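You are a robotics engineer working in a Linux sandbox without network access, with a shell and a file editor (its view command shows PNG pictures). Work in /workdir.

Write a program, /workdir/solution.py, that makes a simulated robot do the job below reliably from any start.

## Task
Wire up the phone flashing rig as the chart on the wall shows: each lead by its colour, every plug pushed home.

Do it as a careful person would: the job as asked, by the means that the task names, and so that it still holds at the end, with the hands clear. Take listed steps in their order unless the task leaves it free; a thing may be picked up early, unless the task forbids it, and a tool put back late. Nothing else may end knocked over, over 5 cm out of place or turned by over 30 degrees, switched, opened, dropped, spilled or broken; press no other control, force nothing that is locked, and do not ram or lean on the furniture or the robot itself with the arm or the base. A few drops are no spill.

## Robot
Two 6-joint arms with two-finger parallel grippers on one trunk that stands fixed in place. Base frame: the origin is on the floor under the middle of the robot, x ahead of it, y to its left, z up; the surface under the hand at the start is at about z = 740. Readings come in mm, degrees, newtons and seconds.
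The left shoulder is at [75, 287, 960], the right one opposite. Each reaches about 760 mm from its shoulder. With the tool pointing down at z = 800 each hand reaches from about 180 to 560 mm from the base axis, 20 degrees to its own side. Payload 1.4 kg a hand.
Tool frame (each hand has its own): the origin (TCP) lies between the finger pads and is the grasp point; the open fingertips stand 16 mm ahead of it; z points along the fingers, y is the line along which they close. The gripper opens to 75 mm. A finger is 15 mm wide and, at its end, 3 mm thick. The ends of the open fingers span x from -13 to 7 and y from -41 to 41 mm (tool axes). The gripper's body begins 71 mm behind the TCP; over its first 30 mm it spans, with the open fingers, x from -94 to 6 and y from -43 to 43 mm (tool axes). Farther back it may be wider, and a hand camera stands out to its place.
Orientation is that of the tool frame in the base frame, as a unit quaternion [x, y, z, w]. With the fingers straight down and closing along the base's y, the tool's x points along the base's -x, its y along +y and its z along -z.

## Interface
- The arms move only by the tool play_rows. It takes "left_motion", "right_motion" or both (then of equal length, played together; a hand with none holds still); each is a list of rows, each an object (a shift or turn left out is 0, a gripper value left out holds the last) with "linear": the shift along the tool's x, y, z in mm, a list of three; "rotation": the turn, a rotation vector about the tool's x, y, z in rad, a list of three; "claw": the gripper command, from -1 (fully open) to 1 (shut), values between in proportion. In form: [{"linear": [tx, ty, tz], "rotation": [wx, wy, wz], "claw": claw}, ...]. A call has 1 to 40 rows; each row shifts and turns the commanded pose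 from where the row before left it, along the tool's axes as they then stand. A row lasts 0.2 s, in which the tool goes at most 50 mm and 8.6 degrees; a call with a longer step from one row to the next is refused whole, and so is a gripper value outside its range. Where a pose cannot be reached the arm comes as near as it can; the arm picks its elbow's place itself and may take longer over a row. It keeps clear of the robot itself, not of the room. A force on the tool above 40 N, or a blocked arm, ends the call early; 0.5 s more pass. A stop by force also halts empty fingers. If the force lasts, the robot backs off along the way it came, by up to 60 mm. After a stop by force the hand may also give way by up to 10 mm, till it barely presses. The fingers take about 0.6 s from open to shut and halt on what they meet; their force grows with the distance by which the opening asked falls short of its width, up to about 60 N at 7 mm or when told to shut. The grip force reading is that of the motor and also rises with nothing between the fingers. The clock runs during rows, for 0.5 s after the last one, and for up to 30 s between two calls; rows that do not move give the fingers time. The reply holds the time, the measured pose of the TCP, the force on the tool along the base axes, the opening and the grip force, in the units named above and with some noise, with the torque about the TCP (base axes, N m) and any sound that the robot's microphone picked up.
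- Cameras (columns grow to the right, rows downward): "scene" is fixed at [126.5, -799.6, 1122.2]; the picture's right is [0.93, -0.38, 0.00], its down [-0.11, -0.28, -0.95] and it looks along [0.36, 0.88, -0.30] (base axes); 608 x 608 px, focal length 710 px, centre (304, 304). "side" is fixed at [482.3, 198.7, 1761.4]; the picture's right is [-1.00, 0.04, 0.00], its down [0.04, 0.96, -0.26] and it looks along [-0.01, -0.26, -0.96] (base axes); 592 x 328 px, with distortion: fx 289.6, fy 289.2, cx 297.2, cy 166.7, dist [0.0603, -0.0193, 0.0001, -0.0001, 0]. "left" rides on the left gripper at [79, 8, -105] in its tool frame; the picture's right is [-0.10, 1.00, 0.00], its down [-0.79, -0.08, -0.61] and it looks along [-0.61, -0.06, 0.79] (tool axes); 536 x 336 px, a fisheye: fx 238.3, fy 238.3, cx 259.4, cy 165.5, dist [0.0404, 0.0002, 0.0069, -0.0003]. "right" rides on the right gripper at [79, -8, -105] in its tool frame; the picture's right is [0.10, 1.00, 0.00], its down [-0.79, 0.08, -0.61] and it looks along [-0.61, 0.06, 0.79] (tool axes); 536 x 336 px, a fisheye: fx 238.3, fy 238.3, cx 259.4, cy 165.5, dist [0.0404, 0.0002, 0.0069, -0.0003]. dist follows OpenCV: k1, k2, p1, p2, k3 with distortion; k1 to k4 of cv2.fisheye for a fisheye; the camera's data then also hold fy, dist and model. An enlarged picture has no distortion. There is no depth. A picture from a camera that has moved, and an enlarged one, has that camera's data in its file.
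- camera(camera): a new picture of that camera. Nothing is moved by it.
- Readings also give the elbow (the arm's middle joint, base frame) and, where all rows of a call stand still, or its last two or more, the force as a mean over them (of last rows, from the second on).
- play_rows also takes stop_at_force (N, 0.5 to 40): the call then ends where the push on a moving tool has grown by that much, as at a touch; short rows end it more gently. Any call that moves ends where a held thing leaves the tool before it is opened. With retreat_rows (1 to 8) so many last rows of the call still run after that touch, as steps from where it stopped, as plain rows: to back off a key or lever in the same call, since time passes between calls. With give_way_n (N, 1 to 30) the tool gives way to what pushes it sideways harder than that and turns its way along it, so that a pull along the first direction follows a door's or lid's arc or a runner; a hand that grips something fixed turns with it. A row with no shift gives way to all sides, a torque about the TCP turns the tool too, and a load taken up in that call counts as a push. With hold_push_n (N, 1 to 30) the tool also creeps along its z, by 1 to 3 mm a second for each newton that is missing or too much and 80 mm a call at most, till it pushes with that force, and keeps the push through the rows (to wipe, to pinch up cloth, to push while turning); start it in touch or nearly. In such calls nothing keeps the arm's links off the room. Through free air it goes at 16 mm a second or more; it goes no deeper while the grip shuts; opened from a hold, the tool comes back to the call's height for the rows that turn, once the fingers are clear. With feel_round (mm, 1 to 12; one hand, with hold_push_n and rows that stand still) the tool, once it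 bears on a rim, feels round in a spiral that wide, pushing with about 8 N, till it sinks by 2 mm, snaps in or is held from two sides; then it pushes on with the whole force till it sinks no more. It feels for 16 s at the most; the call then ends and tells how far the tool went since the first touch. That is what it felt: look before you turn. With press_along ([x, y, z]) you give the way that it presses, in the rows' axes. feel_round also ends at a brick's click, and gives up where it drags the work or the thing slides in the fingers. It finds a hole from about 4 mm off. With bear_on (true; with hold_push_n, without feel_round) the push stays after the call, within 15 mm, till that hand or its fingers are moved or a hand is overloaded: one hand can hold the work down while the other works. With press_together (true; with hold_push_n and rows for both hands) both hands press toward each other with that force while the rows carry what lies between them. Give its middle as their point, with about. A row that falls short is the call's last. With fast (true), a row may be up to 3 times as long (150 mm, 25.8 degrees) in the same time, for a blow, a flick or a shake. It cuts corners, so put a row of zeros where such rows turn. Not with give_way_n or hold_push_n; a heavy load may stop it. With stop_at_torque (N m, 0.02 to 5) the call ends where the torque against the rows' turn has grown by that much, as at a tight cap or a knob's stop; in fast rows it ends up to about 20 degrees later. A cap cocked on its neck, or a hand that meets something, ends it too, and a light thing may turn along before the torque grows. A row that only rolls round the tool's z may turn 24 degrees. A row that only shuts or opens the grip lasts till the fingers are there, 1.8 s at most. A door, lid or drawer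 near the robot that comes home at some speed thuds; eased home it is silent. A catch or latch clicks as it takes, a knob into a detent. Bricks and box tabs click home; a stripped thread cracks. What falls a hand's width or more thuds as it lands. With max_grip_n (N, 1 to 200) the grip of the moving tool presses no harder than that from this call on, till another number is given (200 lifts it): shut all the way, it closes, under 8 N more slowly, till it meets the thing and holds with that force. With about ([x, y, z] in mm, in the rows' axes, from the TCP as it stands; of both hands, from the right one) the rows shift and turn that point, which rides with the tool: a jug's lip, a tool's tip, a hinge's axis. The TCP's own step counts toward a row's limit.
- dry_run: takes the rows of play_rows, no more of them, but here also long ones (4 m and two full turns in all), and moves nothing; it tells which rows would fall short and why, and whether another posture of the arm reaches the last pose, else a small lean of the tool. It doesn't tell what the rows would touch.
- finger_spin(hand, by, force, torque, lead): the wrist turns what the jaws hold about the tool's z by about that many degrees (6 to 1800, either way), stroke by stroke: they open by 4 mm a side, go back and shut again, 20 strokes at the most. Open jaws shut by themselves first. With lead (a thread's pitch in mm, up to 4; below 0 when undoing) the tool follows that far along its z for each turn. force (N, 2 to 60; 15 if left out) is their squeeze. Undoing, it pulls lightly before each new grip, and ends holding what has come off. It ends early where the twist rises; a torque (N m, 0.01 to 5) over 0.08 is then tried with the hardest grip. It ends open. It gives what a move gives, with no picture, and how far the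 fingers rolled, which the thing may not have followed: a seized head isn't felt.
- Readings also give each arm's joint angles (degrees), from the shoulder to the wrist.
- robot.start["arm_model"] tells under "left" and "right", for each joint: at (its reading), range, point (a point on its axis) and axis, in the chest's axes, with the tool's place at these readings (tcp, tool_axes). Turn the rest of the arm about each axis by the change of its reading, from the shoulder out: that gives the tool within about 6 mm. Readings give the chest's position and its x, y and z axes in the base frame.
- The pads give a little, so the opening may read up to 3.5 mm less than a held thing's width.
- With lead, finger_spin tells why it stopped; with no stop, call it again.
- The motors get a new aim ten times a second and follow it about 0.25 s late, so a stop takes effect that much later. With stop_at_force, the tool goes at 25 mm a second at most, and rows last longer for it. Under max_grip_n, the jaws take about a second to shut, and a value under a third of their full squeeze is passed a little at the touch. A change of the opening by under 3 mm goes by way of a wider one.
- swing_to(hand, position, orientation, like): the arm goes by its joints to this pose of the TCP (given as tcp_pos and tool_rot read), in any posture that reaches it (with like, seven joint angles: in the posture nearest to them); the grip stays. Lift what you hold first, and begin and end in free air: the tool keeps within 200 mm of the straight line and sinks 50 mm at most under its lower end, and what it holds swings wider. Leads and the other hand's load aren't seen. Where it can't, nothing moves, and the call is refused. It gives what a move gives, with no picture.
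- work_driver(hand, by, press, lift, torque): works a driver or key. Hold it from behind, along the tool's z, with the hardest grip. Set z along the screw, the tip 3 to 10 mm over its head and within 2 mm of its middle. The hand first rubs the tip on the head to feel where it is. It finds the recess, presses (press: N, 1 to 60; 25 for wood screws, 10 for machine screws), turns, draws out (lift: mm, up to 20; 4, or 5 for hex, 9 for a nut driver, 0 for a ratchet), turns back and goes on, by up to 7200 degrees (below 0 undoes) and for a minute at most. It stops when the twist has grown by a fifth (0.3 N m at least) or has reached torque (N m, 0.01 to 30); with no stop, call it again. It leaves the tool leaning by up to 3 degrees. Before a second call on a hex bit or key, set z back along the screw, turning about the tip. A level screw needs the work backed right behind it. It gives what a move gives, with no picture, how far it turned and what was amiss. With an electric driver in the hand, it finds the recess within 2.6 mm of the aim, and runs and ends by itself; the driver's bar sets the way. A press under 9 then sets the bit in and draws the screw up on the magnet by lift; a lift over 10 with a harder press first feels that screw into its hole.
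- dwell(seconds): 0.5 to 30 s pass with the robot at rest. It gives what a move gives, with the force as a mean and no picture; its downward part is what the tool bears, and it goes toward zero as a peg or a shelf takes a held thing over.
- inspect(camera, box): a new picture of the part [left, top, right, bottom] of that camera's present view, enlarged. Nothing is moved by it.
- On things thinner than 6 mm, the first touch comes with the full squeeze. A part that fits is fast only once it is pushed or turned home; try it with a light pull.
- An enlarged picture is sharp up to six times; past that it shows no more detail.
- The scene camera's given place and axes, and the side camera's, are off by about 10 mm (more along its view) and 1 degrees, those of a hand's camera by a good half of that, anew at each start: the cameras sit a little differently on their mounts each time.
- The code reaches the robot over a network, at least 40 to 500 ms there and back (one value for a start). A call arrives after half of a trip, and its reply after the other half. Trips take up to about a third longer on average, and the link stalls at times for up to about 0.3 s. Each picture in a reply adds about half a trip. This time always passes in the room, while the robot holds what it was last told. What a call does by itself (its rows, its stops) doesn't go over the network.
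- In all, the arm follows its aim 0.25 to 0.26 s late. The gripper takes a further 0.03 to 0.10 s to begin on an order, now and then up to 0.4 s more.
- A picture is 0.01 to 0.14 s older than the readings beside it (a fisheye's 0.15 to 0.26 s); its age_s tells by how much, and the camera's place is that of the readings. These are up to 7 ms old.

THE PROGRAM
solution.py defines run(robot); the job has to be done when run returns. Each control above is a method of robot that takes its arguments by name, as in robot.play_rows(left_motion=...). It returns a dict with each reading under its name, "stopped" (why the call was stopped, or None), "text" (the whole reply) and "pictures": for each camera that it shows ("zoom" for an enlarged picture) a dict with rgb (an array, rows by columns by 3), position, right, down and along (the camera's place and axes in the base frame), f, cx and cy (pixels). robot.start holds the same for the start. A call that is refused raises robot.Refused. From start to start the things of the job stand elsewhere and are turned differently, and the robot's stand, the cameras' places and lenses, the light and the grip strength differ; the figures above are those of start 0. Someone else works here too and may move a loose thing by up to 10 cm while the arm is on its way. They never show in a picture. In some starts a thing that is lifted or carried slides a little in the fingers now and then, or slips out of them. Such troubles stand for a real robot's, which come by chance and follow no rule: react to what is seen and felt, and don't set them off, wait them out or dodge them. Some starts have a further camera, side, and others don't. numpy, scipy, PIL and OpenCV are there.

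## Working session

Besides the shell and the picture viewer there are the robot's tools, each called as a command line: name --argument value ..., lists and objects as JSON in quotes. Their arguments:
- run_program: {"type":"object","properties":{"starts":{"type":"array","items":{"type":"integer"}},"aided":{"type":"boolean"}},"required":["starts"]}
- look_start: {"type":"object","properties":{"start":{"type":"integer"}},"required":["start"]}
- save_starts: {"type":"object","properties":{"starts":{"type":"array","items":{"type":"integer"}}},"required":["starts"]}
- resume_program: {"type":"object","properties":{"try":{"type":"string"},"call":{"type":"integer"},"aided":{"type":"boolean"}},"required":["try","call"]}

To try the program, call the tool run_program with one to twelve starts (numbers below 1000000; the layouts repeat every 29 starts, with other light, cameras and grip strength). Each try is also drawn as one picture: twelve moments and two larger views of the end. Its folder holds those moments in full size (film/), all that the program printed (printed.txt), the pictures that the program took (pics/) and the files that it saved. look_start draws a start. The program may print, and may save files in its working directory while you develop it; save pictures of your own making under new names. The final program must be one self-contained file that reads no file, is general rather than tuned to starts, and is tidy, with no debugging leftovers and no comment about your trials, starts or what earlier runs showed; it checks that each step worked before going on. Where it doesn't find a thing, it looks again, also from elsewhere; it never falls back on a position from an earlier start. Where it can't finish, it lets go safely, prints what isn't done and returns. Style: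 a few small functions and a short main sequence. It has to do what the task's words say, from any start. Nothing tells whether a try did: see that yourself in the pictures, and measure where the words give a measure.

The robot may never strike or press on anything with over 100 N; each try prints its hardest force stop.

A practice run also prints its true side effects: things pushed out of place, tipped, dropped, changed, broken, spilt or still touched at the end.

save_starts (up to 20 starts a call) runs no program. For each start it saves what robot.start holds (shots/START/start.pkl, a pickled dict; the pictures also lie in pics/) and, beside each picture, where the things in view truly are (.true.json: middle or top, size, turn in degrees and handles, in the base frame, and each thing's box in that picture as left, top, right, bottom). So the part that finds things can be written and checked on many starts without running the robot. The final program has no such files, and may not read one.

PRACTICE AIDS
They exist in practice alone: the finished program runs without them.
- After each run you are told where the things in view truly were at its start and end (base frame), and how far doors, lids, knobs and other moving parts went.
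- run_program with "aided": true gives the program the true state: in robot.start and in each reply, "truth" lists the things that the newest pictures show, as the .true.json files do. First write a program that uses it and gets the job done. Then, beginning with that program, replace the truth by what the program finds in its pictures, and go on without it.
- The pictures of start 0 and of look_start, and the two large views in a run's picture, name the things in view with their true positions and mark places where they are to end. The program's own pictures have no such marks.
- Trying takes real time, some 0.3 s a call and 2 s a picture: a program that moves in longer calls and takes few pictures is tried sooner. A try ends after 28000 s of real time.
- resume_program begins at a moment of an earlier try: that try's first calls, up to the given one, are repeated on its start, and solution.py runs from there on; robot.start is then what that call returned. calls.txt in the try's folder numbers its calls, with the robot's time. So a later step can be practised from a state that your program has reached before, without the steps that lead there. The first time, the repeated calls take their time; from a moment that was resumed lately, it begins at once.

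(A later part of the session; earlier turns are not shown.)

```bash
cd /workdir && cat src/h_take.py src/i_insert.py src/x_main.py
```

```text
# ---------------------------------------------------------------- taking a plug

def squared(held):
    """A plug's pose in the tool's frame once the shutting fingers have centred it and turned it square to them."""
    along, across = held[:3, 0] * (1, 0, 1), (0, np.sign(held[1, 1]), 0)
    along /= np.linalg.norm(along)
    return np.r_[np.c_[along, across, np.cross(along, across), apply(held, (-17, 0, 0)) * (1, 0, 1) + 17 * along], [[0, 0, 0, 1]]]


def holds(hand, kind):
    return -3.6 < hand.reading('finger_gap') - kind.width < 0.5


def crowded(plan, colour, kind, place):
    """Whether another lead lies or hangs where the fingers would come down."""
    return any(plan.clutter(COLOURS - {colour}, place, -34, -6, kind.width / 2 + 9, height) > 25 for height in (0, 15, 30))


def sight_plug(rig, hand, socket, plug, tool):
    """Come down over the plug, and see from two heights where it lies."""
    hand.travel(raised(plug @ tool, 70), 5)
    high = hand.zoom(around(plug, 40))
    log('high', hand, high, socket, plug)
    seen = Plan(high, rig.solids(), plug[:, 3], (70, 70)).plugs(socket.colour, socket.kind)
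    seen, guess, found = [other for other in seen if distance(other, plug) < 25], plug, None
    if seen:
        found, eye = apply(inverse(plug), [seen[0][:3, 3], high.pose[:3, 3]])
        guess = plug @ pose(found - (found - eye) * np.clip(found[0], -14, 6) / (found - eye)[0])
    hand.move(raised(guess @ tool, 24), 2)
    low = hand.zoom(around(guess, 24))
    log('low', hand, low, socket, guess)
    fitted, share = fit_plug([high, low], socket.colour, socket.kind, guess, (2.5, 6, 5, 3, 3, 4), (5, 3, 2, 1))
    note('found', found, 'guess', twist(guess)[:3], 'fit', twist(fitted), share)
    if share < 0.35 and not seen:
        raise Trouble('the plug no longer shows where it lay')
    return flat(fitted) if share >= 0.35 else plug


def part_leads(hand, goal, height):
    """Come down with shut fingers to this height and open them there, so that no other lead gets between them."""
    gap = hand.reading('finger_gap')
    hand.move(raised(goal, 45), 4)
    hand.grip(0)
    hand.move(raised(goal, height + 10), 2)
    hand.move(raised(goal, height), 1.2, tries=3)
    note('part', twist(inverse(goal) @ hand.pose()), hand.reading('force'))
    log('part', hand, hand.zoom(apply(hand.pose(), block(-30, 30, 30, 10, 10))))
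    hand.grip(gap)


def pinch(hand, goal, gap):
    """Lower the fingertips lightly onto the table, and shut them toward this gap."""
    hand.move(raised(goal, 13), 1.2)
    for height in (7, 1, -4):
        hand.move(raised(goal, height), tries=1)
    note('down', twist(inverse(goal) @ hand.pose()), hand.reading('force'))
    if hand.reading('force')[2] > 8:
        hand.move(raised(hand.pose(), 2.5), tries=1)
        note('eased', twist(inverse(goal) @ hand.pose()), hand.reading('force'))
    log('down', hand, hand.zoom(apply(hand.pose(), block(-30, 30, 30, 10, 10))))
    hand.grip(gap)
    note('gap', hand.reading('finger_gap'), hand.reading('force'))


def let_go(hand):
    hand.grip(min(75, hand.reading('finger_gap') + 14))
    hand.move(raised(hand.pose(), 50), step=10, tries=1)


def set_down(hand, goal):
    hand.move(raised(goal, 22), 4, 15, 3)
    hand.move(raised(goal, 10), tries=1)
    hand.move(goal, 3, tries=2)
    let_go(hand)


def free_spots(rig, socket, plug, plan):
    """Bare places on the table from which the plug is easy to take, the nearest first."""
    anchor, hands, steps = rig.place(partner(socket)), rig.pluggers(socket), range(-120, 121, 20)
    for x, y, turn in sorted(product(steps, steps, (0, 25, -25, 50, -50)), key=np.linalg.norm):
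        spot = shifted(plug, (x, y, 0)) @ pose(turn=(0, 0, turn))
        if (np.hypot(x, y) > 25 and spot[0, 3] > 260 and plan.shows(spot)
                and rig.boxes['flasher'][1, 3] - 90 < spot[1, 3] < rig.boxes['meter'][1, 3] + 150
                and (partner(socket) not in rig.filled or distance(spot, anchor) < max(400, distance(plug, anchor)))
                and clearance(around(spot, 20), rig.solids()) > 25 and plan.clutter(COLOURS - {socket.colour}, spot, -45, 10, 26, 15) < 10
                and any(rig.grasps(hands, socket.kind, spot, PLUGGING_GRASPS[:3], 15))):
            yield spot


def relays(rig, socket, plug, plan, skip):
    """Ways to move a plug to a free spot, held by its body or by its lead, the best first. So many holds are put last."""
    rear = upright(*apply(plug, (-socket.kind.length, 0, 0))[:2], heading(plug), TABLE + LEAD.height / 2)
    places = [(socket.kind, plug)] + [(LEAD, place) for place in plan.follow(socket.colour, rear, 14)]
    places = [item for item in places if not crowded(plan, socket.colour, *item)] or places
    spots = list(islice(free_spots(rig, socket, plug, plan), 12))
    for room, (kind, place) in product((12, 3), places[skip:] + places[:skip]):
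        for (hand, grasp), spot in product(islice(rig.grasps(rig.hands, kind, place, GRASPS, room), 3), spots):
            start = place @ hold(kind, grasp)
            end = spot @ inverse(plug) @ start
            if hand.margin(end) > 8 and clearance(apply(end, gripper(30)), rig.solids() + [STAND]) > 12:
                note('relay', hand.side, kind.width, twist(inverse(plug) @ place), grasp, 'to', twist(spot), room)
                yield hand, (opening(kind, grasp) + room / 2, 0.7 * kind.width), start, end, spot
    note('no relay', len(places), len(spots))


def relay(rig, socket, plug, plan, skip):
    """Move a plug that lies awkwardly; tells whether there was a way to."""
    for hand, (wide, narrow), start, end, spot in relays(rig, socket, plug, plan, skip):
        rig.call(hand).grip(wide)
        hand.travel(raised(start, 60), 4)
        pinch(hand, start, narrow)
        hand.move(raised(hand.pose(), 20), step=8, tries=1)
        set_down(hand, end)
        rig.hints[socket.colour].append(spot)
        return True
    return False


def reach_plug(rig, socket, failures):
    """The plug for this socket, a hand and a grasp for it, and whether other leads are in the way.
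    A plug that cannot be taken where it lies, or has given trouble there, is moved first."""
    for moves in range(4):
        plug, plan = find_plug(rig, socket)
        way = next(rig.grasps(rig.pluggers(socket), socket.kind, plug, PLUGGING_GRASPS), None)
        hemmed = crowded(plan, socket.colour, socket.kind, plug)
        awkward = way is None or not moves and failures + hemmed >= 2
        note('way', way and (way[0].side, tuple(way[1])), 'clutter', plan.clutter(COLOURS - {socket.colour}, plug, -28, -8, socket.kind.width / 2 + 7), 'over', hemmed)
        if not (awkward and moves < 3 and relay(rig, socket, plug, plan, 2 * (moves + max(failures - 1, 0)))):
            break
    if way is None:
        raise Trouble('its plug lies out of reach')
    return plug, *way, hemmed


# ---------------------------------------------------------------- plugging in

def resight(rig, hand, name, reaches):
    """Update a box's pose from a new picture of its panel; tells whether the panel showed."""
    picture = hand.zoom(panel_outline(name, rig.boxes[name], 5))
    place = fit_panel(picture, name, rig.boxes[name], 2, reaches)
    log('panel', hand, picture, name, place)
    note('panel', None if place is None else twist(inverse(rig.boxes[name]) @ place), getattr(picture, 'note', 0))
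    if place is not None:
        rig.boxes[name] = place
    return place is not None


def track_box(rig, hand, name):
    """Make sure from a safe height where the box stands, as someone may have moved it."""
    if not resight(rig, hand, name, (12, 4, 2)):
        rough = find_panel(hand.look(), name, level(rig.boxes[name]), 110)
        place = None if rough is None else sight_box(hand, name, level(rough), 36)
        note('refound', None if place is None else twist(inverse(rig.boxes[name]) @ place))
        if place is None:
            raise Trouble(f'the {name} cannot be seen')
        rig.boxes[name] = level(place)


def before(rig, socket, held, gap, rise=0):
    """The tool's pose with the held plug's tip at this gap from the socket, aimed a little upward as the wrist gives under a push."""
    return rig.place(socket) @ pose((-gap, 0, rise), (0, -2.5, 0)) @ pose((-socket.kind.tip, 0, 0)) @ inverse(held)


def state(what, rig, hand, socket, held):
    note(what, twist(inverse(rig.place(socket)) @ hand.pose() @ held), hand.reading('force'), hand.reading('torque'), hand.reading('finger_gap'))


def carry(rig, hand, socket, held):
    """Take the held plug to above its socket. It may be hoisted on the way: that draws the lead's other end
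    out from under the leads that are already plugged in, which it would otherwise hook."""
    hand.move(raised(hand.pose(), 60), step=10, tries=1)
    state('lifted', rig, hand, socket, held)
    log('lifted', hand, hand.look())
    inward = (before(rig, socket, held, 120) - hand.pose())[:2, 3]
    way = [shifted(hand.pose(), (*inward * min(1, 60 / np.linalg.norm(inward)), CLEAR - hand.pose()[2, 3]))]
    way += [place @ inverse(held) for place in rig.hoists(socket)]
    goal = before(rig, socket, held, 45)
    for place in way + [shifted(goal, (0, 0, CLEAR - goal[2, 3]))]:
        hand.move(place, step=12, tries=2)
        state('way', rig, hand, socket, held)
        if not holds(hand, socket.kind):
            raise Trouble('the plug slipped')
    log('above', hand, hand.look())


def check_hold(rig, hand, socket, held):
    """The plug's pose in the tool's frame, as the camera now shows it."""
    pictures, tip = [], np.array([socket.kind.tip, 0, 0])
    box = hand.box_round(around(hand.pose() @ held, 20))
    for rise in (16, -5):
        hand.move(before(rig, socket, held, 30, rise), 4)
        if not holds(hand, socket.kind):
            raise Trouble('the plug slipped')
        pictures.append(Picture(hand.enlarge(box), hand.mount))
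        log('held', hand, hand.picture(pictures[-1].data), tuple(socket.kind), held)
    seen, score = fit_held(pictures, socket.kind, held)
    change = inverse(held) @ seen
    note('held', twist(change), score)
    if score > 0.4:
        held = held @ (change if abs(twist(change)[4]) > 6 else pose(apply(change, tip) - tip))
    if not 32 < np.degrees(np.arcsin(held[2, 0])) < 62:
        raise Trouble('the plug has turned in the fingers')
    return held


def press(rig, hand, socket, forces):
    """Push the held plug along its socket with one force after another till it snaps in, and let up; tells whether it snapped."""
    place, start, snapped = rig.place(socket), hand.pose(), False
    for force in forces:
        hand.exert(force * place[:3, 0], place[:3, 3])
        snapped = hand.heard('snap')
        note('press', force, snapped, twist(inverse(start) @ hand.pose()), hand.reading('force'), hand.reading('torque'))
        if snapped or distance(start, hand.pose()) > 12:
            break
    for _ in range(4):
        if np.linalg.norm(hand.reading('force')) > 3.5:
            hand.exert(np.zeros(3), place[:3, 3])
            note('let up', twist(inverse(start) @ hand.pose()), hand.reading('force'), hand.reading('torque'))
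    return snapped


def entered(rig, hand, socket, held):
    """Whether the held plug shows to be caught in its socket."""
    seen = resight(rig, hand, socket.box, (8, 3, 1))
    x, y, z = apply(inverse(rig.place(socket)) @ hand.pose() @ held, (-17, 0, 0))
    note('entered', seen, x + 17 + socket.kind.tip, y, z)
    return seen and x + 17 + socket.kind.tip > 1.5 and np.hypot(y, z) < 4


def release(rig, hand, socket):
    hand.grip(socket.kind.width + 12)
    hand.move(shifted(hand.pose(), rig.place(socket)[:3, :3] @ (-15, 0, 50)), step=15, tries=1)


def insert(rig, hand, socket, held):
    """Line the held plug up with its socket, feel it in and push it home; tells whether it was heard to snap in."""
    track_box(rig, hand, socket.box)
    hand.travel(before(rig, socket, held, 40, 16), 6)
    for rise in (0.9, 0.3):
        held = check_hold(rig, hand, socket, held)
        sighted = resight(rig, hand, socket.box, (8, 3, 1))
        hand.move(before(rig, socket, held, 18, rise), tries=1)
        hand.move(before(rig, socket, held, 10, rise), 1, tries=2)
        if not (resight(rig, hand, socket.box, (3, 1)) or sighted):
            raise Trouble('the socket cannot be seen')
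        for gap, tries in ((7, 1), (5, 1), (3, 1), (2, 3)):
            hand.move(before(rig, socket, held, gap, rise), 1.2, tries=tries)
        note(f'[cp{CALLS[0]}]'); state('near', rig, hand, socket, held)
        way = rig.place(socket)[:3, 0] @ hand.pose()[:3, :3]
        sank = 'sank' in str(hand.play([{}] * 5, hold_push_n=12, feel_round=3, press_along=way.tolist()))
        note('felt', hand.reading('force'), hand.reply.get('heard'), str(hand.reply['stopped'])[30:70], [line[-20:] for line in hand.reply['text'].splitlines() if 'first touch' in line])
        snapped = hand.heard('snap') or press(rig, hand, socket, (10, 16, 20, 24) if sank else (10,))
        state('after', rig, hand, socket, held)
        if snapped or sank or entered(rig, hand, socket, held):
            release(rig, hand, socket)
            return snapped
        log('failed', hand, hand.zoom(around(hand.pose() @ held, 25)), socket, held)
        hand.move(shifted(hand.pose(), -20 * rig.place(socket)[:3, 0]), step=8, tries=1)
    raise Trouble('the plug would not go in')


def connect(rig, socket, failures):
    """Fetch the socket's plug and plug it in; if that fails, lay it back on the table."""
    plug, hand, grasp, hemmed = reach_plug(rig, socket, failures)
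    tool = hold(socket.kind, grasp)
    rig.call(hand).grip(opening(socket.kind, grasp))
    source = sight_plug(rig, hand, socket, plug, tool) @ tool
    if hemmed:
        part_leads(hand, source, socket.kind.height + 2)
    pinch(hand, source, 0)
    if not holds(hand, socket.kind):
        let_go(hand)
        raise Trouble('the fingers did not shut on the plug as they should')
    try:
        carry(rig, hand, socket, squared(inverse(tool)))
        rig.filled[socket] = insert(rig, hand, socket, squared(inverse(tool)))
    except Trouble as trouble:
        note('trouble in insert', trouble, hand.reading('finger_gap'), hand.reading('force'))
        log('trouble', hand, hand.look())
        if hand.reading('finger_gap') > 1:
            hand.travel(raised(source, 60))
            set_down(hand, source)
        raise
    if not rig.filled[socket]:
        secure(rig, socket)


def seen_seated(rig, hand, socket):
    """The pose of the plug in the socket's frame, as seen from two sides, or None if none shows there."""
    pictures = []
    for yaw in (25, -25, 0):
        if len(pictures) < 2:
            hand.travel(rig.place(socket) @ aimed((-35, 0, 75), yaw, 35), 6)
            if hand.reading('finger_gap') < 70:
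                hand.grip(75)
            track_box(rig, hand, socket.box)
            if resight(rig, hand, socket.box, (2, 1)):
                picture = hand.zoom(around(rig.place(socket), 24))
                log('seat', hand, picture, socket, rig.place(socket))
                pictures.append(Picture(picture.data, inverse(rig.place(socket)) @ picture.pose))
    if not pictures:
        raise Trouble('the socket cannot be seen')
    plug, share = fit_plug(pictures, socket.colour, socket.kind, pose(), (12, 6, 6, 40, 20, 20), (8, 4, 2, 1, 1), 0.8)
    note('seat', socket.label, twist(plug), share, 'proud', -plug[0, 3] - socket.gap)
    return plug if share > 0.35 else None


def reseat(rig, hand, socket, proud):
    """Grip a plug that stands out of its socket by so many mm, and push it home."""
    goal = rig.place(socket) @ pose((-proud - socket.gap, 0, 0)) @ hold(socket.kind, GRASPS[0])
    hand.grip(socket.kind.width + 14)
    hand.move(shifted(goal, (0, 0, 25)), 2)
    hand.move(shifted(goal, (0, 0, 8)), tries=1)
    hand.move(goal, 1.5, tries=3)
    hand.grip(0)
    note('reseat', proud, hand.reading('finger_gap'))
    if holds(hand, socket.kind):
        press(rig, hand, socket, (10, 16, 20, 24) if proud > 2.5 else (10, 16))
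    release(rig, hand, socket)


def secure(rig, socket):
    """Look whether the socket's plug is there and home, and push it again if it stands out."""
    hand = rig.call(rig.pluggers(socket)[0])
    for pushes in range(3):
        plug = seen_seated(rig, hand, socket)
        if plug is None:
            del rig.filled[socket]
            return
        proud = -plug[0, 3] - socket.gap
        rig.filled[socket] = proud < 0.8 + 0.4 * pushes
        if rig.filled[socket] or pushes == 2:
            return
        reseat(rig, hand, socket, proud)


# ---------------------------------------------------------------- the job

def free_hands(hands):
    """Open both hands and take them clear of the work."""
    for hand in hands:
        for step in (lambda: hand.grip(min(75, hand.reading('finger_gap') + 14)), lambda: rest(hand)):
            try:
                step()
            except Trouble as trouble:
                print(trouble)


def attempt(rig, step, socket, *more):
    """Do a step at a socket; if it goes wrong, let go and tell so."""
    note('=====', socket.label if step is connect else 'check ' + socket.label, rig.hands[0].robot.clock())
    try:
        step(rig, socket, *more)
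        return True
    except Trouble as trouble:
        note('TROUBLE', trouble)
        free_hands(rig.hands)
        return False


def wire(rig):
    """Fill the sockets, look them all over, and do again what is amiss."""
    failures = dict.fromkeys(CHART, 0)
    for _ in range(3):
        for socket, _ in product(CHART, range(3)):
            if socket not in rig.filled and not attempt(rig, connect, socket, failures[socket]):
                failures[socket] += 1
        for socket in sorted(rig.filled, key=lambda socket: rig.place(socket)[1, 3]):
            attempt(rig, secure, socket)
        if all(map(rig.filled.get, CHART)):
            return


def run(robot):
    robot = Counted(robot)
    hands, rig = (Hand(robot, 'left'), Hand(robot, 'right')), None
    try:
        rig = Rig(hands, survey(hands))
        wire(rig)
    except (Trouble, robot.Refused, TimeoutError) as trouble:
        print(f'Stopped: {trouble}')
    finally:
        robot.limit = 1e9
        dump(robot, cal=[(h.mount, h.offsets) for h in hands])
    free_hands(hands)
    missing = [f'{socket.colour} lead to {socket.label}' for socket in CHART if rig is None or not rig.filled.get(socket)]
    print(f'Not done: {", ".join(missing)}.' if missing else 'All four leads are plugged in as the chart shows.')
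```

```bash
cd /workdir && cat src/e_plug.py src/f_plan.py src/g_find.py
```

```text
# ---------------------------------------------------------------- seeing the plugs
# A plug's frame lies in the middle of its body's front: x along the metal tip, y across its width, z up.
Kind = namedtuple('Kind', 'width height length tip')
BARREL, USB_A, USB_C, LEAD = Kind(11, 11, 28, 10), Kind(17, 10, 27, 10), Kind(14, 9, 27, 7), Kind(4.5, 4.5, 0, 0)
OCTAGON = np.array([(np.cos(angle), np.sin(angle)) for angle in np.linspace(0, 2 * np.pi, 9)])
COLOURS = {'red', 'orange', 'white', 'green'}


def strength(rgb, colour):
    """How strongly each pixel shows a lead's colour."""
    r, g, b = np.moveaxis(rgb.astype(np.float32), -1, 0)
    amber = np.minimum(r - g, g - b)
    return {'red': r - 2 * g + b, 'orange': 1.2 * amber + np.minimum(0.8 * r, 4 * amber), 'white': np.minimum(r, b),
            'green': 2 * (g - np.maximum(r, b))}[colour].clip(0)


def disc(size):
    return cv2.getStructuringElement(cv2.MORPH_ELLIPSE, (size, size))


def block(near, far, half, low, high):
    return np.array(list(product((near, far), (-half, half), (low, high))), float)


class Plan:
    """The table as a picture shows it, seen from above at 1 px a mm, with a map for each lead's colour."""
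    LEVEL = TABLE + 5

    def __init__(self, picture, solids, middle, half):
        self.corner, self.eye = np.subtract(middle[:2], half), picture.pose[:3, 3]
        x, y = np.meshgrid(*(low + np.arange(2.0 * size) for low, size in zip(self.corner, half)))
        points = np.dstack([x, y, np.full_like(x, self.LEVEL)])
        rgb, clear = picture.sample(points), np.ones(picture.rgb.shape[:2], np.uint8)
        for place, corners in solids:
            inside = apply(place, np.linspace(corners[:, None], corners[None], 5).reshape(-1, 3))
            inside = inside[apply(inverse(picture.pose), inside)[:, 2] > 20]
            if len(inside):
                cv2.fillConvexPoly(clear, cv2.convexHull(np.int32(picture.project(inside))), 0)
        self.seen = (cv2.remap(clear, np.float32(picture.project(points)), None, cv2.INTER_NEAREST) > 0) & (rgb.max(2) > 45)
        wood = np.where(self.seen[..., None], rgb, np.median(rgb[self.seen], axis=0) if self.seen.any() else 0)
        wood = cv2.medianBlur(np.uint8(wood), 45)
        self.maps = {colour: self.seen * np.float32(np.clip(
            2.5 * (strength(rgb, colour) - strength(wood, colour)) / (wood[..., 0] + 10.0) - 0.25, 0, 1)) for colour in COLOURS}
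        self.rgb = rgb

    def plugs(self, colour, kind):
        """Rough poses of the plugs of that colour and about that shape."""
        bridged = cv2.morphologyEx(self.maps[colour], cv2.MORPH_CLOSE, disc(17))
        shade, found = np.pad(np.where(cv2.dilate(self.others(colour), disc(5)) > 0.4, bridged, self.maps[colour]), 50), []
        thick = cv2.morphologyEx(shade, cv2.MORPH_OPEN, disc(9))
        _, _, stats, middles = cv2.connectedComponentsWithStats(np.uint8(thick > 0.35))
        for column, row in np.int32(middles[1:][stats[1:, cv2.CC_STAT_AREA] > 70]):
            window, middle = shade[row - 48:row + 49, column - 48:column + 49], self.corner + (column - 50, row - 50)
            slant = (middle - self.eye[:2]) / (self.eye[2] - self.LEVEL)
            scores = np.array([cv2.matchTemplate(window, stencil(kind, yaw, slant), cv2.TM_CCORR) for yaw in range(0, 360, 6)])
            turn, y, x = np.unravel_index(scores.argmax(), scores.shape)
            plug = upright(*middle + (x - 12, y - 12), 6 * turn, TABLE + kind.height / 2) @ pose((kind.length / 2, 0, 0))
            if scores.max() > (0.5 if self.shows(plug) else 0.62) and all(distance(plug, other) > 15 for other in found):
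                found.append(plug)
        return found

    def others(self, colour):
        return np.max([self.maps[other] for other in COLOURS - {colour}], axis=0)

    def read(self, shade, points):
        return cv2.remap(np.float32(shade), np.float32(points[None, :, :2] - self.corner), None, cv2.INTER_LINEAR)[0]

    def shows(self, plug):
        return self.read(self.seen, around(plug, 25)).all()

    def clutter(self, colours, place, near, far, half, height=0):
        """The area in mm2 that leads of these colours, at this height, cover of a strip along a place's x."""
        points = apply(place, list(product(np.arange(near, far), np.arange(-half, half), [0])))
        points += (points - self.eye) * height / (self.eye[2] - self.LEVEL - height)
        return sum(np.sum(self.read(self.maps[colour], points) > 0.5) for colour in colours)

    def follow(self, colour, place, steps):
        """Poses along a lead, every 10 mm backward from this one, as far as it shows."""
        for _ in range(steps):
            turns = [place @ pose(turn=(0, 0, turn)) for turn in range(-24, 25, 4)]
            scores = [self.read(self.maps[colour], apply(turn, [(-x, y, 0) for x in range(4, 18) for y in (-1, 0, 1)])).mean()
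                      for turn in turns]
            if max(scores) < 0.4:
                return
            place = turns[np.argmax(scores)] @ pose((-10, 0, 0))
            yield place


def stencil(kind, yaw, slant):
    """Weights that answer to a plug's body with its lead behind it and none of its colour beside or before it."""
    def shadow(corners):
        points, mask = apply(upright(0, 0, yaw, 0) @ pose((kind.length / 2, 0, 0)), corners), np.zeros((73, 73), np.uint8)
        cv2.fillConvexPoly(mask, cv2.convexHull(np.int32(16 * (points[:, :2] + points[:, 2:] * slant + 36))), 1, shift=4)
        return mask
    body, lead = shadow(body_corners(kind)), shadow(block(-kind.length - 16, -kind.length, 1.5, 0, 0))
    core, spine = cv2.erode(body, np.ones((3, 3))), shadow(block(-60, 0, 2.5, 0, 0))
    ring = cv2.dilate(body, np.ones((11, 11))) > cv2.dilate(body, np.ones((3, 3))) + cv2.dilate(spine, np.ones((5, 5)))
    parts = ((0.1, core), (0.6, core > spine), (0.3, lead > body), (-0.6, ring), (-0.3, shadow(block(8, 18, 4, 0, 0)) > body))
    return np.float32(sum(weight * part / max(part.sum(), 1) for weight, part in parts))


def around(plug, margin):
    return apply(plug, block(-14 - margin, margin - 14, margin, -6, 6))


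def section(kind):
    """The closed outline of a body's cross-section, the top first."""
    half, top = kind.width / 2, kind.height / 2
    roof = np.array([(half, top - 0.7), (half - 0.7, top), (0.7 - half, top), (-half, top - 0.7)])
    return 5.75 * OCTAGON if kind == BARREL else np.r_[roof, -roof, roof[:1]]


def body_corners(kind):
    return np.array([(x, y, z) for x in (-0.3, 0.3 - kind.length) for y, z in section(kind)[1:]])


def match_outline(picture, colour, kind, place, reach):
    """Points on the rim of the plug's body, the outward ways from them, and the pixels where its colour ends."""
    corners = body_corners(kind)
    pixels = picture.project(apply(place, corners))
    px_per_mm = picture.data['f'] / np.linalg.norm(place[:3, 3] - picture.pose[:3, 3])
    hull, points, normals = cv2.convexHull(np.float32(pixels), returnPoints=False).ravel(), [], []
    for a, b in zip(hull, np.roll(hull, -1)):
        (dx, dy), length = pixels[b] - pixels[a], np.linalg.norm(pixels[b] - pixels[a])
        for part in np.arange(0.7, length / px_per_mm - 0.6, 0.7) * px_per_mm / length:
            points.append(corners[a] + part * (corners[b] - corners[a]))
            normals.append((dy / length, -dx / length))
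    points, normals = np.array(points), np.array(normals)
    steps = np.arange(-reach - 0.3, reach + 0.3, 0.05) * px_per_mm
    lines = picture.project(apply(place, points))[:, None] + steps[:, None] * normals[:, None]
    shade = cv2.GaussianBlur(strength(picture.rgb, colour), (0, 0), 1)
    profiles = cv2.remap(shade, np.float32(lines), None, cv2.INTER_LINEAR, borderMode=cv2.BORDER_REPLICATE)
    drops = cv2.blur(profiles[:, :-12] - profiles[:, 12:], (3, 1))
    sharp = drops.max(1) > 0.3 * np.percentile(drops.max(1), 75) + 4
    ends = lines[np.arange(len(lines)), drops.argmax(1) + 6]
    picture.debug = ends[sharp]
    return points[sharp], normals[sharp], ends[sharp], px_per_mm, len(points)


def fit_plug(pictures, colour, kind, guess, doubts, reaches=(4, 2, 1, 1), slack=0.6):
    """The plug's pose from its outline, and the share of the outline that fits. The doubts are those of the guess.
    Shade and gloss may widen or narrow each outline a little, and each picture may be off by its slack."""
    middle, values = pose((-kind.length / 2, 0, 0)), np.zeros(6 + 4 * len(pictures))

    def placed(values):
        return guess @ middle @ nudge(values) @ inverse(middle)

    def misses(values):
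        return np.concatenate([
            (((picture.project(apply(placed(values), points)) - ends) / px_per_mm + own[:2] + own[2:] * normals) * normals).sum(1)
            for picture, (points, normals, ends, px_per_mm, _), own in zip(pictures, matches, values[6:].reshape(-1, 4))]) / 0.25
    for reach in reaches:
        matches = [match_outline(picture, colour, kind, placed(values), reach) for picture in pictures]
        if any(len(points) < 10 for points, *_ in matches):
            return guess, 0
        values, left = settle(misses, values, np.r_[doubts, [slack, slack, slack / 2, slack / 2] * len(pictures)] / 4, 5)
    return placed(values), np.sum(np.abs(left) < 2) / sum(count for *_, count in matches)


def plug_edges(kind):
    """Short pieces of the edges that show from behind a held plug: its rear face, its front's top, its sleeve's end."""
    pieces = []
    for x, rim in ((0.5 - kind.length, section(kind)), (-0.5, section(kind)[1:4]), (-kind.length - 11, 2.8 * OCTAGON)):
        for a, b in zip(rim, rim[1:]):
            ends = np.linspace((x, *a), (x, *b), round(np.linalg.norm(b - a) / 3.5) + 1)
            pieces += [np.linspace(c, d, 6)[1:-1] for c, d in zip(ends, ends[1:])]
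    return np.array(pieces)


def fit_held(pictures, kind, guess):
    """The pose of the plug between the fingers, where it may sit higher or lower and pitched, and how well that fits.
    The pictures show it against different backgrounds; only edges that are in all of them count."""
    images = [cv2.GaussianBlur(np.log(np.float32(picture.rgb) + 20), (0, 0), 1) for picture in pictures]
    pieces, rear = plug_edges(kind), pose((-kind.length, 0, 0))

    def fitness(place):
        pixels = pictures[0].project(apply(place, pieces))
        along = pixels[:, -1:] - pixels[:, :1]
        across = 3 * along[..., ::-1] * (1, -1) / np.linalg.norm(along, axis=2, keepdims=True)
        sides = np.array([[cv2.remap(image, np.float32(pixels + side * across), None, cv2.INTER_LINEAR) for image in images]
                          for side in (-1, 1)])
        return np.tanh(np.linalg.norm(np.mean(sides[0] - sides[1], axis=2), axis=2).min(0) / 0.25).mean()
    best = np.zeros(3)
    for steps in (((-0.5, 0.5), np.arange(-7, 7.1, 0.4), np.arange(-15, 15.1, 1.5)), np.outer((0.3, 0.15, 0.5), np.arange(-2, 3))):
        tries = best + list(product(*steps))
        places = [guess @ rear @ pose((0, y, z), (0, pitch, 0)) @ inverse(rear) for y, z, pitch in tries]
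        scores = np.array([fitness(place) for place in places]) - 0.006 * np.abs(tries[:, 2])
        best = tries[scores.argmax()]
    return places[scores.argmax()], scores.max()


# ---------------------------------------------------------------- planning
# The wall chart, in the order of work: a lead that is plugged in at both ends hangs over the table as a loop,
# so the plugs that would lie under a loop come before it. A socket's gap is what shows between it and a plug that is home.
Socket = namedtuple('Socket', 'label colour kind box y z gap')
CHART = (Socket('meter OUT', 'orange', BARREL, 'meter', -33, 35.5, 0.6),
         Socket('meter IN', 'red', BARREL, 'meter', 33, 35.5, 0.4),
         Socket('supply DC', 'red', BARREL, 'supply', 37, 35.5, 0.4),
         Socket('cradle BATTERY', 'orange', BARREL, 'cradle', 36.7, 25.5, 0.7),
         Socket('flasher POWER', 'white', USB_C, 'flasher', 35, 35.5, 1.2),
         Socket('flasher DATA', 'green', USB_A, 'flasher', -35, 35.5, 1.2),
         Socket('cradle PHONE', 'green', USB_C, 'cradle', -23.8, 63.3, 1.9),
         Socket('supply USB', 'white', USB_A, 'supply', -37, 35.5, 1.5))
HOISTS = {'flasher POWER': (-130, -90, 275), 'flasher DATA': (-70, -90, 330)}  # from the socket
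Solid = namedtuple('Solid', 'place corners')
STAND = Solid(upright(0, 0, 0), block(-200, 165, 400, 0, 125))
Grasp = namedtuple('Grasp', 'tilt skew lean flipped')


def gripper(gap):
    """Points on the outside of the gripper, its wrist and its camera, in the tool's frame."""
    sections = ((16, -7, 3), (5, -18, 5), (-6, -29, 7), (-28, -51, 16), (-55, -94, 27), (-71, -94, 27))
    fingers = [(x, side * (gap / 2 + thick), z) for z, far, thick in sections for x in np.linspace(6, far, 4) for side in (-1, 1)]
    return np.array(fingers + list(product((6, -44, -94), (-45, 0, 45), (-72, -101, -180)))
                    + list(product((72, 102), (-22, 0, 22), (-103, -135))))


def clearance(points, solids):
    """How far these points stay from the nearest solid."""
    gaps = []
    for place, corners in solids:
        local = apply(inverse(place), points)
        gaps.append(np.maximum(corners.min(0) - local, local - corners.max(0)).max(1).min())
    return min(gaps)


def hold(kind, grasp):
    """The tool's pose in the frame of a plug that lies on the table: its lower fingertip just reaches the table."""
    tilt, skew, lean, flipped = grasp
    back = 14 + 6 * tilt / 45 * (-1 if flipped else 1)
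    rise = (kind.width / 2 + 3) * abs(np.sin(np.radians(lean))) - kind.height / 2
    return aimed((-back, 0, rise), skew + 180 * flipped, tilt, lean) @ pose((-min(6, tilt / 2), 0, -16))


def opening(kind, grasp):
    return kind.width + 9 + 0.4 * abs(grasp.skew)


GRASPS = sorted((Grasp(*values) for values in product((45, 38, 25, 10, 0), (0, 10, -10, 20, -20), (0, 12, -12, 24, -24), (0, 1))
                 if not (values[3] and values[0] > 10)),
                key=lambda grasp: 3 * (45 - grasp.tilt) + abs(grasp.skew) + abs(grasp.lean) ** 2 / 6 + 30 * grasp.flipped)
PLUGGING_GRASPS = [grasp for grasp in GRASPS if grasp.tilt >= 38 and abs(grasp.lean) < 20]


def partner(socket):
    """The socket for the other end of the same lead."""
    return next(other for other in CHART if other.colour == socket.colour and other != socket)


class Rig:
    """What is known of the bench."""

    def __init__(self, hands, boxes):
        self.hands, self.boxes, self.hints = hands, boxes, {colour: [] for colour in COLOURS}
        self.filled = {}  # the sockets that have a plug, and whether it is known to be home

    def place(self, socket):
        return self.boxes[socket.box] @ pose((0, socket.y, socket.z))

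    def outward(self, socket):
        """1 if the socket lies to the left of its partner, else -1."""
        return np.sign(self.place(socket)[1, 3] - self.place(partner(socket))[1, 3])

    def solids(self, margin=0):
        boxes = [Solid(self.boxes[name], block(-margin, box.depth + margin, box.width / 2 + margin, 0, box.height + margin))
                 for name, box in BOXES.items()]
        return boxes + [Solid(self.place(socket), block(-45 - margin, 0, 9 + margin, -6 - margin, 6 + margin))
                        for socket in self.filled]

    def hoists(self, socket):
        """Where the socket's plug is hoisted to on its way, if at all."""
        wanted = socket.label in HOISTS and partner(socket) not in self.filled
        return [pose(self.place(socket)[:3, 3] + HOISTS[socket.label], (0, 0, -20))] if wanted else []

    def pluggers(self, socket):
        """The hands that can put a plug into this socket, the one on its side first."""
        places = [self.place(socket) @ pose((-back, 0, 0)) for back in (-10, 70)] + self.hoists(socket)
        goals = [place @ hold(socket.kind, GRASPS[0]) for place in places]
        near, far = sorted(self.hands, key=lambda hand: -hand.sign * self.place(socket)[1, 3])
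        return [near, far] if far.margin(*goals) > 15 else [near]

    def grasps(self, hands, kind, plug, choices, room=7):
        """The ways in which these hands can take the plug, the best first."""
        solids = self.solids() + [STAND]
        for grasp in choices:
            goal = plug @ hold(kind, grasp)
            if clearance(apply(goal, gripper(opening(kind, grasp))), solids) > room:
                margins = [hand.margin(goal, shifted(goal, (0, 0, CLEAR - goal[2, 3]))) for hand in hands]
                if max(margins) > room - 1:
                    yield hands[np.argmax(np.minimum(margins, 20))], grasp

    def call(self, hand):
        """Clear the other hand away for this one."""
        for other in self.hands:
            if other is not hand and other.pose()[1, 3] * other.sign < 380:
                rest(other)
        return hand


# ---------------------------------------------------------------- finding a plug on the table
LOOKOUTS = list(product((430, 300), (380, 190, 0, -190, -380)))


def look_down(rig, socket, x, y):
    """Look at the table from above this place, and note the plugs that lie there."""
    goal = aimed((np.clip(x, 270, 440), np.clip(y, -420, 420), 930), 0, 0)
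    able = [hand for hand in rig.pluggers(socket) if hand.margin(goal) > 15] or rig.hands
    hand = rig.call(max(able, key=lambda hand: hand.sign * y))
    hand.travel(goal)
    if hand.reading('finger_gap') < 70:
        hand.grip(75)
    picture = hand.look()
    plan, seen = Plan(picture, rig.solids(6), (400, picture.pose[1, 3]), (220, 220)), {}
    for colour in COLOURS:
        seen[colour] = [plug for plug in plan.plugs(colour, BARREL if colour in ('red', 'orange') else USB_C) if plug[0, 3] > 228]
        rig.hints[colour] = seen[colour] + [hint for hint in rig.hints[colour] if not plan.shows(hint)
                                            and all(distance(hint, plug) > 50 for plug in seen[colour])]
    log('over', hand, picture, seen)
    return hand, plan, seen[socket.colour]


def flat(plug):
    return upright(plug[0, 3], plug[1, 3], heading(plug), plug[2, 3])


def examine(rig, hand, socket, rough):
    """Look closely at a plug: its pose if it fits the socket, else None."""
    picture = hand.zoom(around(rough, 45))
    plan, fits = Plan(picture, rig.solids(3), rough[:, 3], (70, 70)), []
    kinds = {end.kind for end in (socket, partner(socket)) if end not in rig.filled}
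    for kind in kinds:
        for plug in plan.plugs(socket.colour, kind):
            if distance(plug, rough) < 40:
                plug, share = fit_plug([picture], socket.colour, kind, plug, (4, 4, 2, 2, 2, 8), slack=0.6 if len(kinds) == 1 else 0.1)
                fits.append((share, kind, plug))
    share, kind, plug = max(fits, key=lambda fit: fit[0], default=(0, None, None))
    log('examine', hand, picture, socket, plug)
    note('examine', hand.side, [(round(float(f[0]), 2), f[1].width) for f in fits], None if plug is None else twist(plug))
    return flat(plug) if share > 0.4 and kind == socket.kind else None


def find_plug(rig, socket):
    """A loose plug for the socket and the plan round it: looked for where one was last seen, then all over the table.
    Of two like plugs the socket gets the one on its own side, so that the lead is not wound round the others."""
    own, far = rig.place(socket)[1, 3], rig.place(partner(socket))[1, 3]
    side, choosy = rig.outward(socket), socket.kind == BARREL and partner(socket) not in rig.filled

    def likely(plugs):
        return [plug for plug in sorted(plugs, key=lambda plug: -side * plug[1, 3])
                if not choosy or side * (plug[1, 3] - (own + far) / 2) > -60]
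    lookouts, tried = sorted(LOOKOUTS, key=lambda spot: abs(spot[1] - own - 150 * side) - spot[0] / 10), []
    while lookouts:
        hints = [hint for hint in likely(rig.hints[socket.colour]) if all(distance(hint, other) > 30 for other in tried)]
        tried += hints[:1]
        hand, plan, seen = look_down(rig, socket, *(hints[0][:2, 3] if hints else lookouts.pop(0)))
        for rough in likely(seen):
            plug = examine(rig, hand, socket, rough) if distance(rough, hand.pose(), 2) < 170 else None
            if plug is not None:
                return plug, plan
    raise Trouble('its plug was not found')
```

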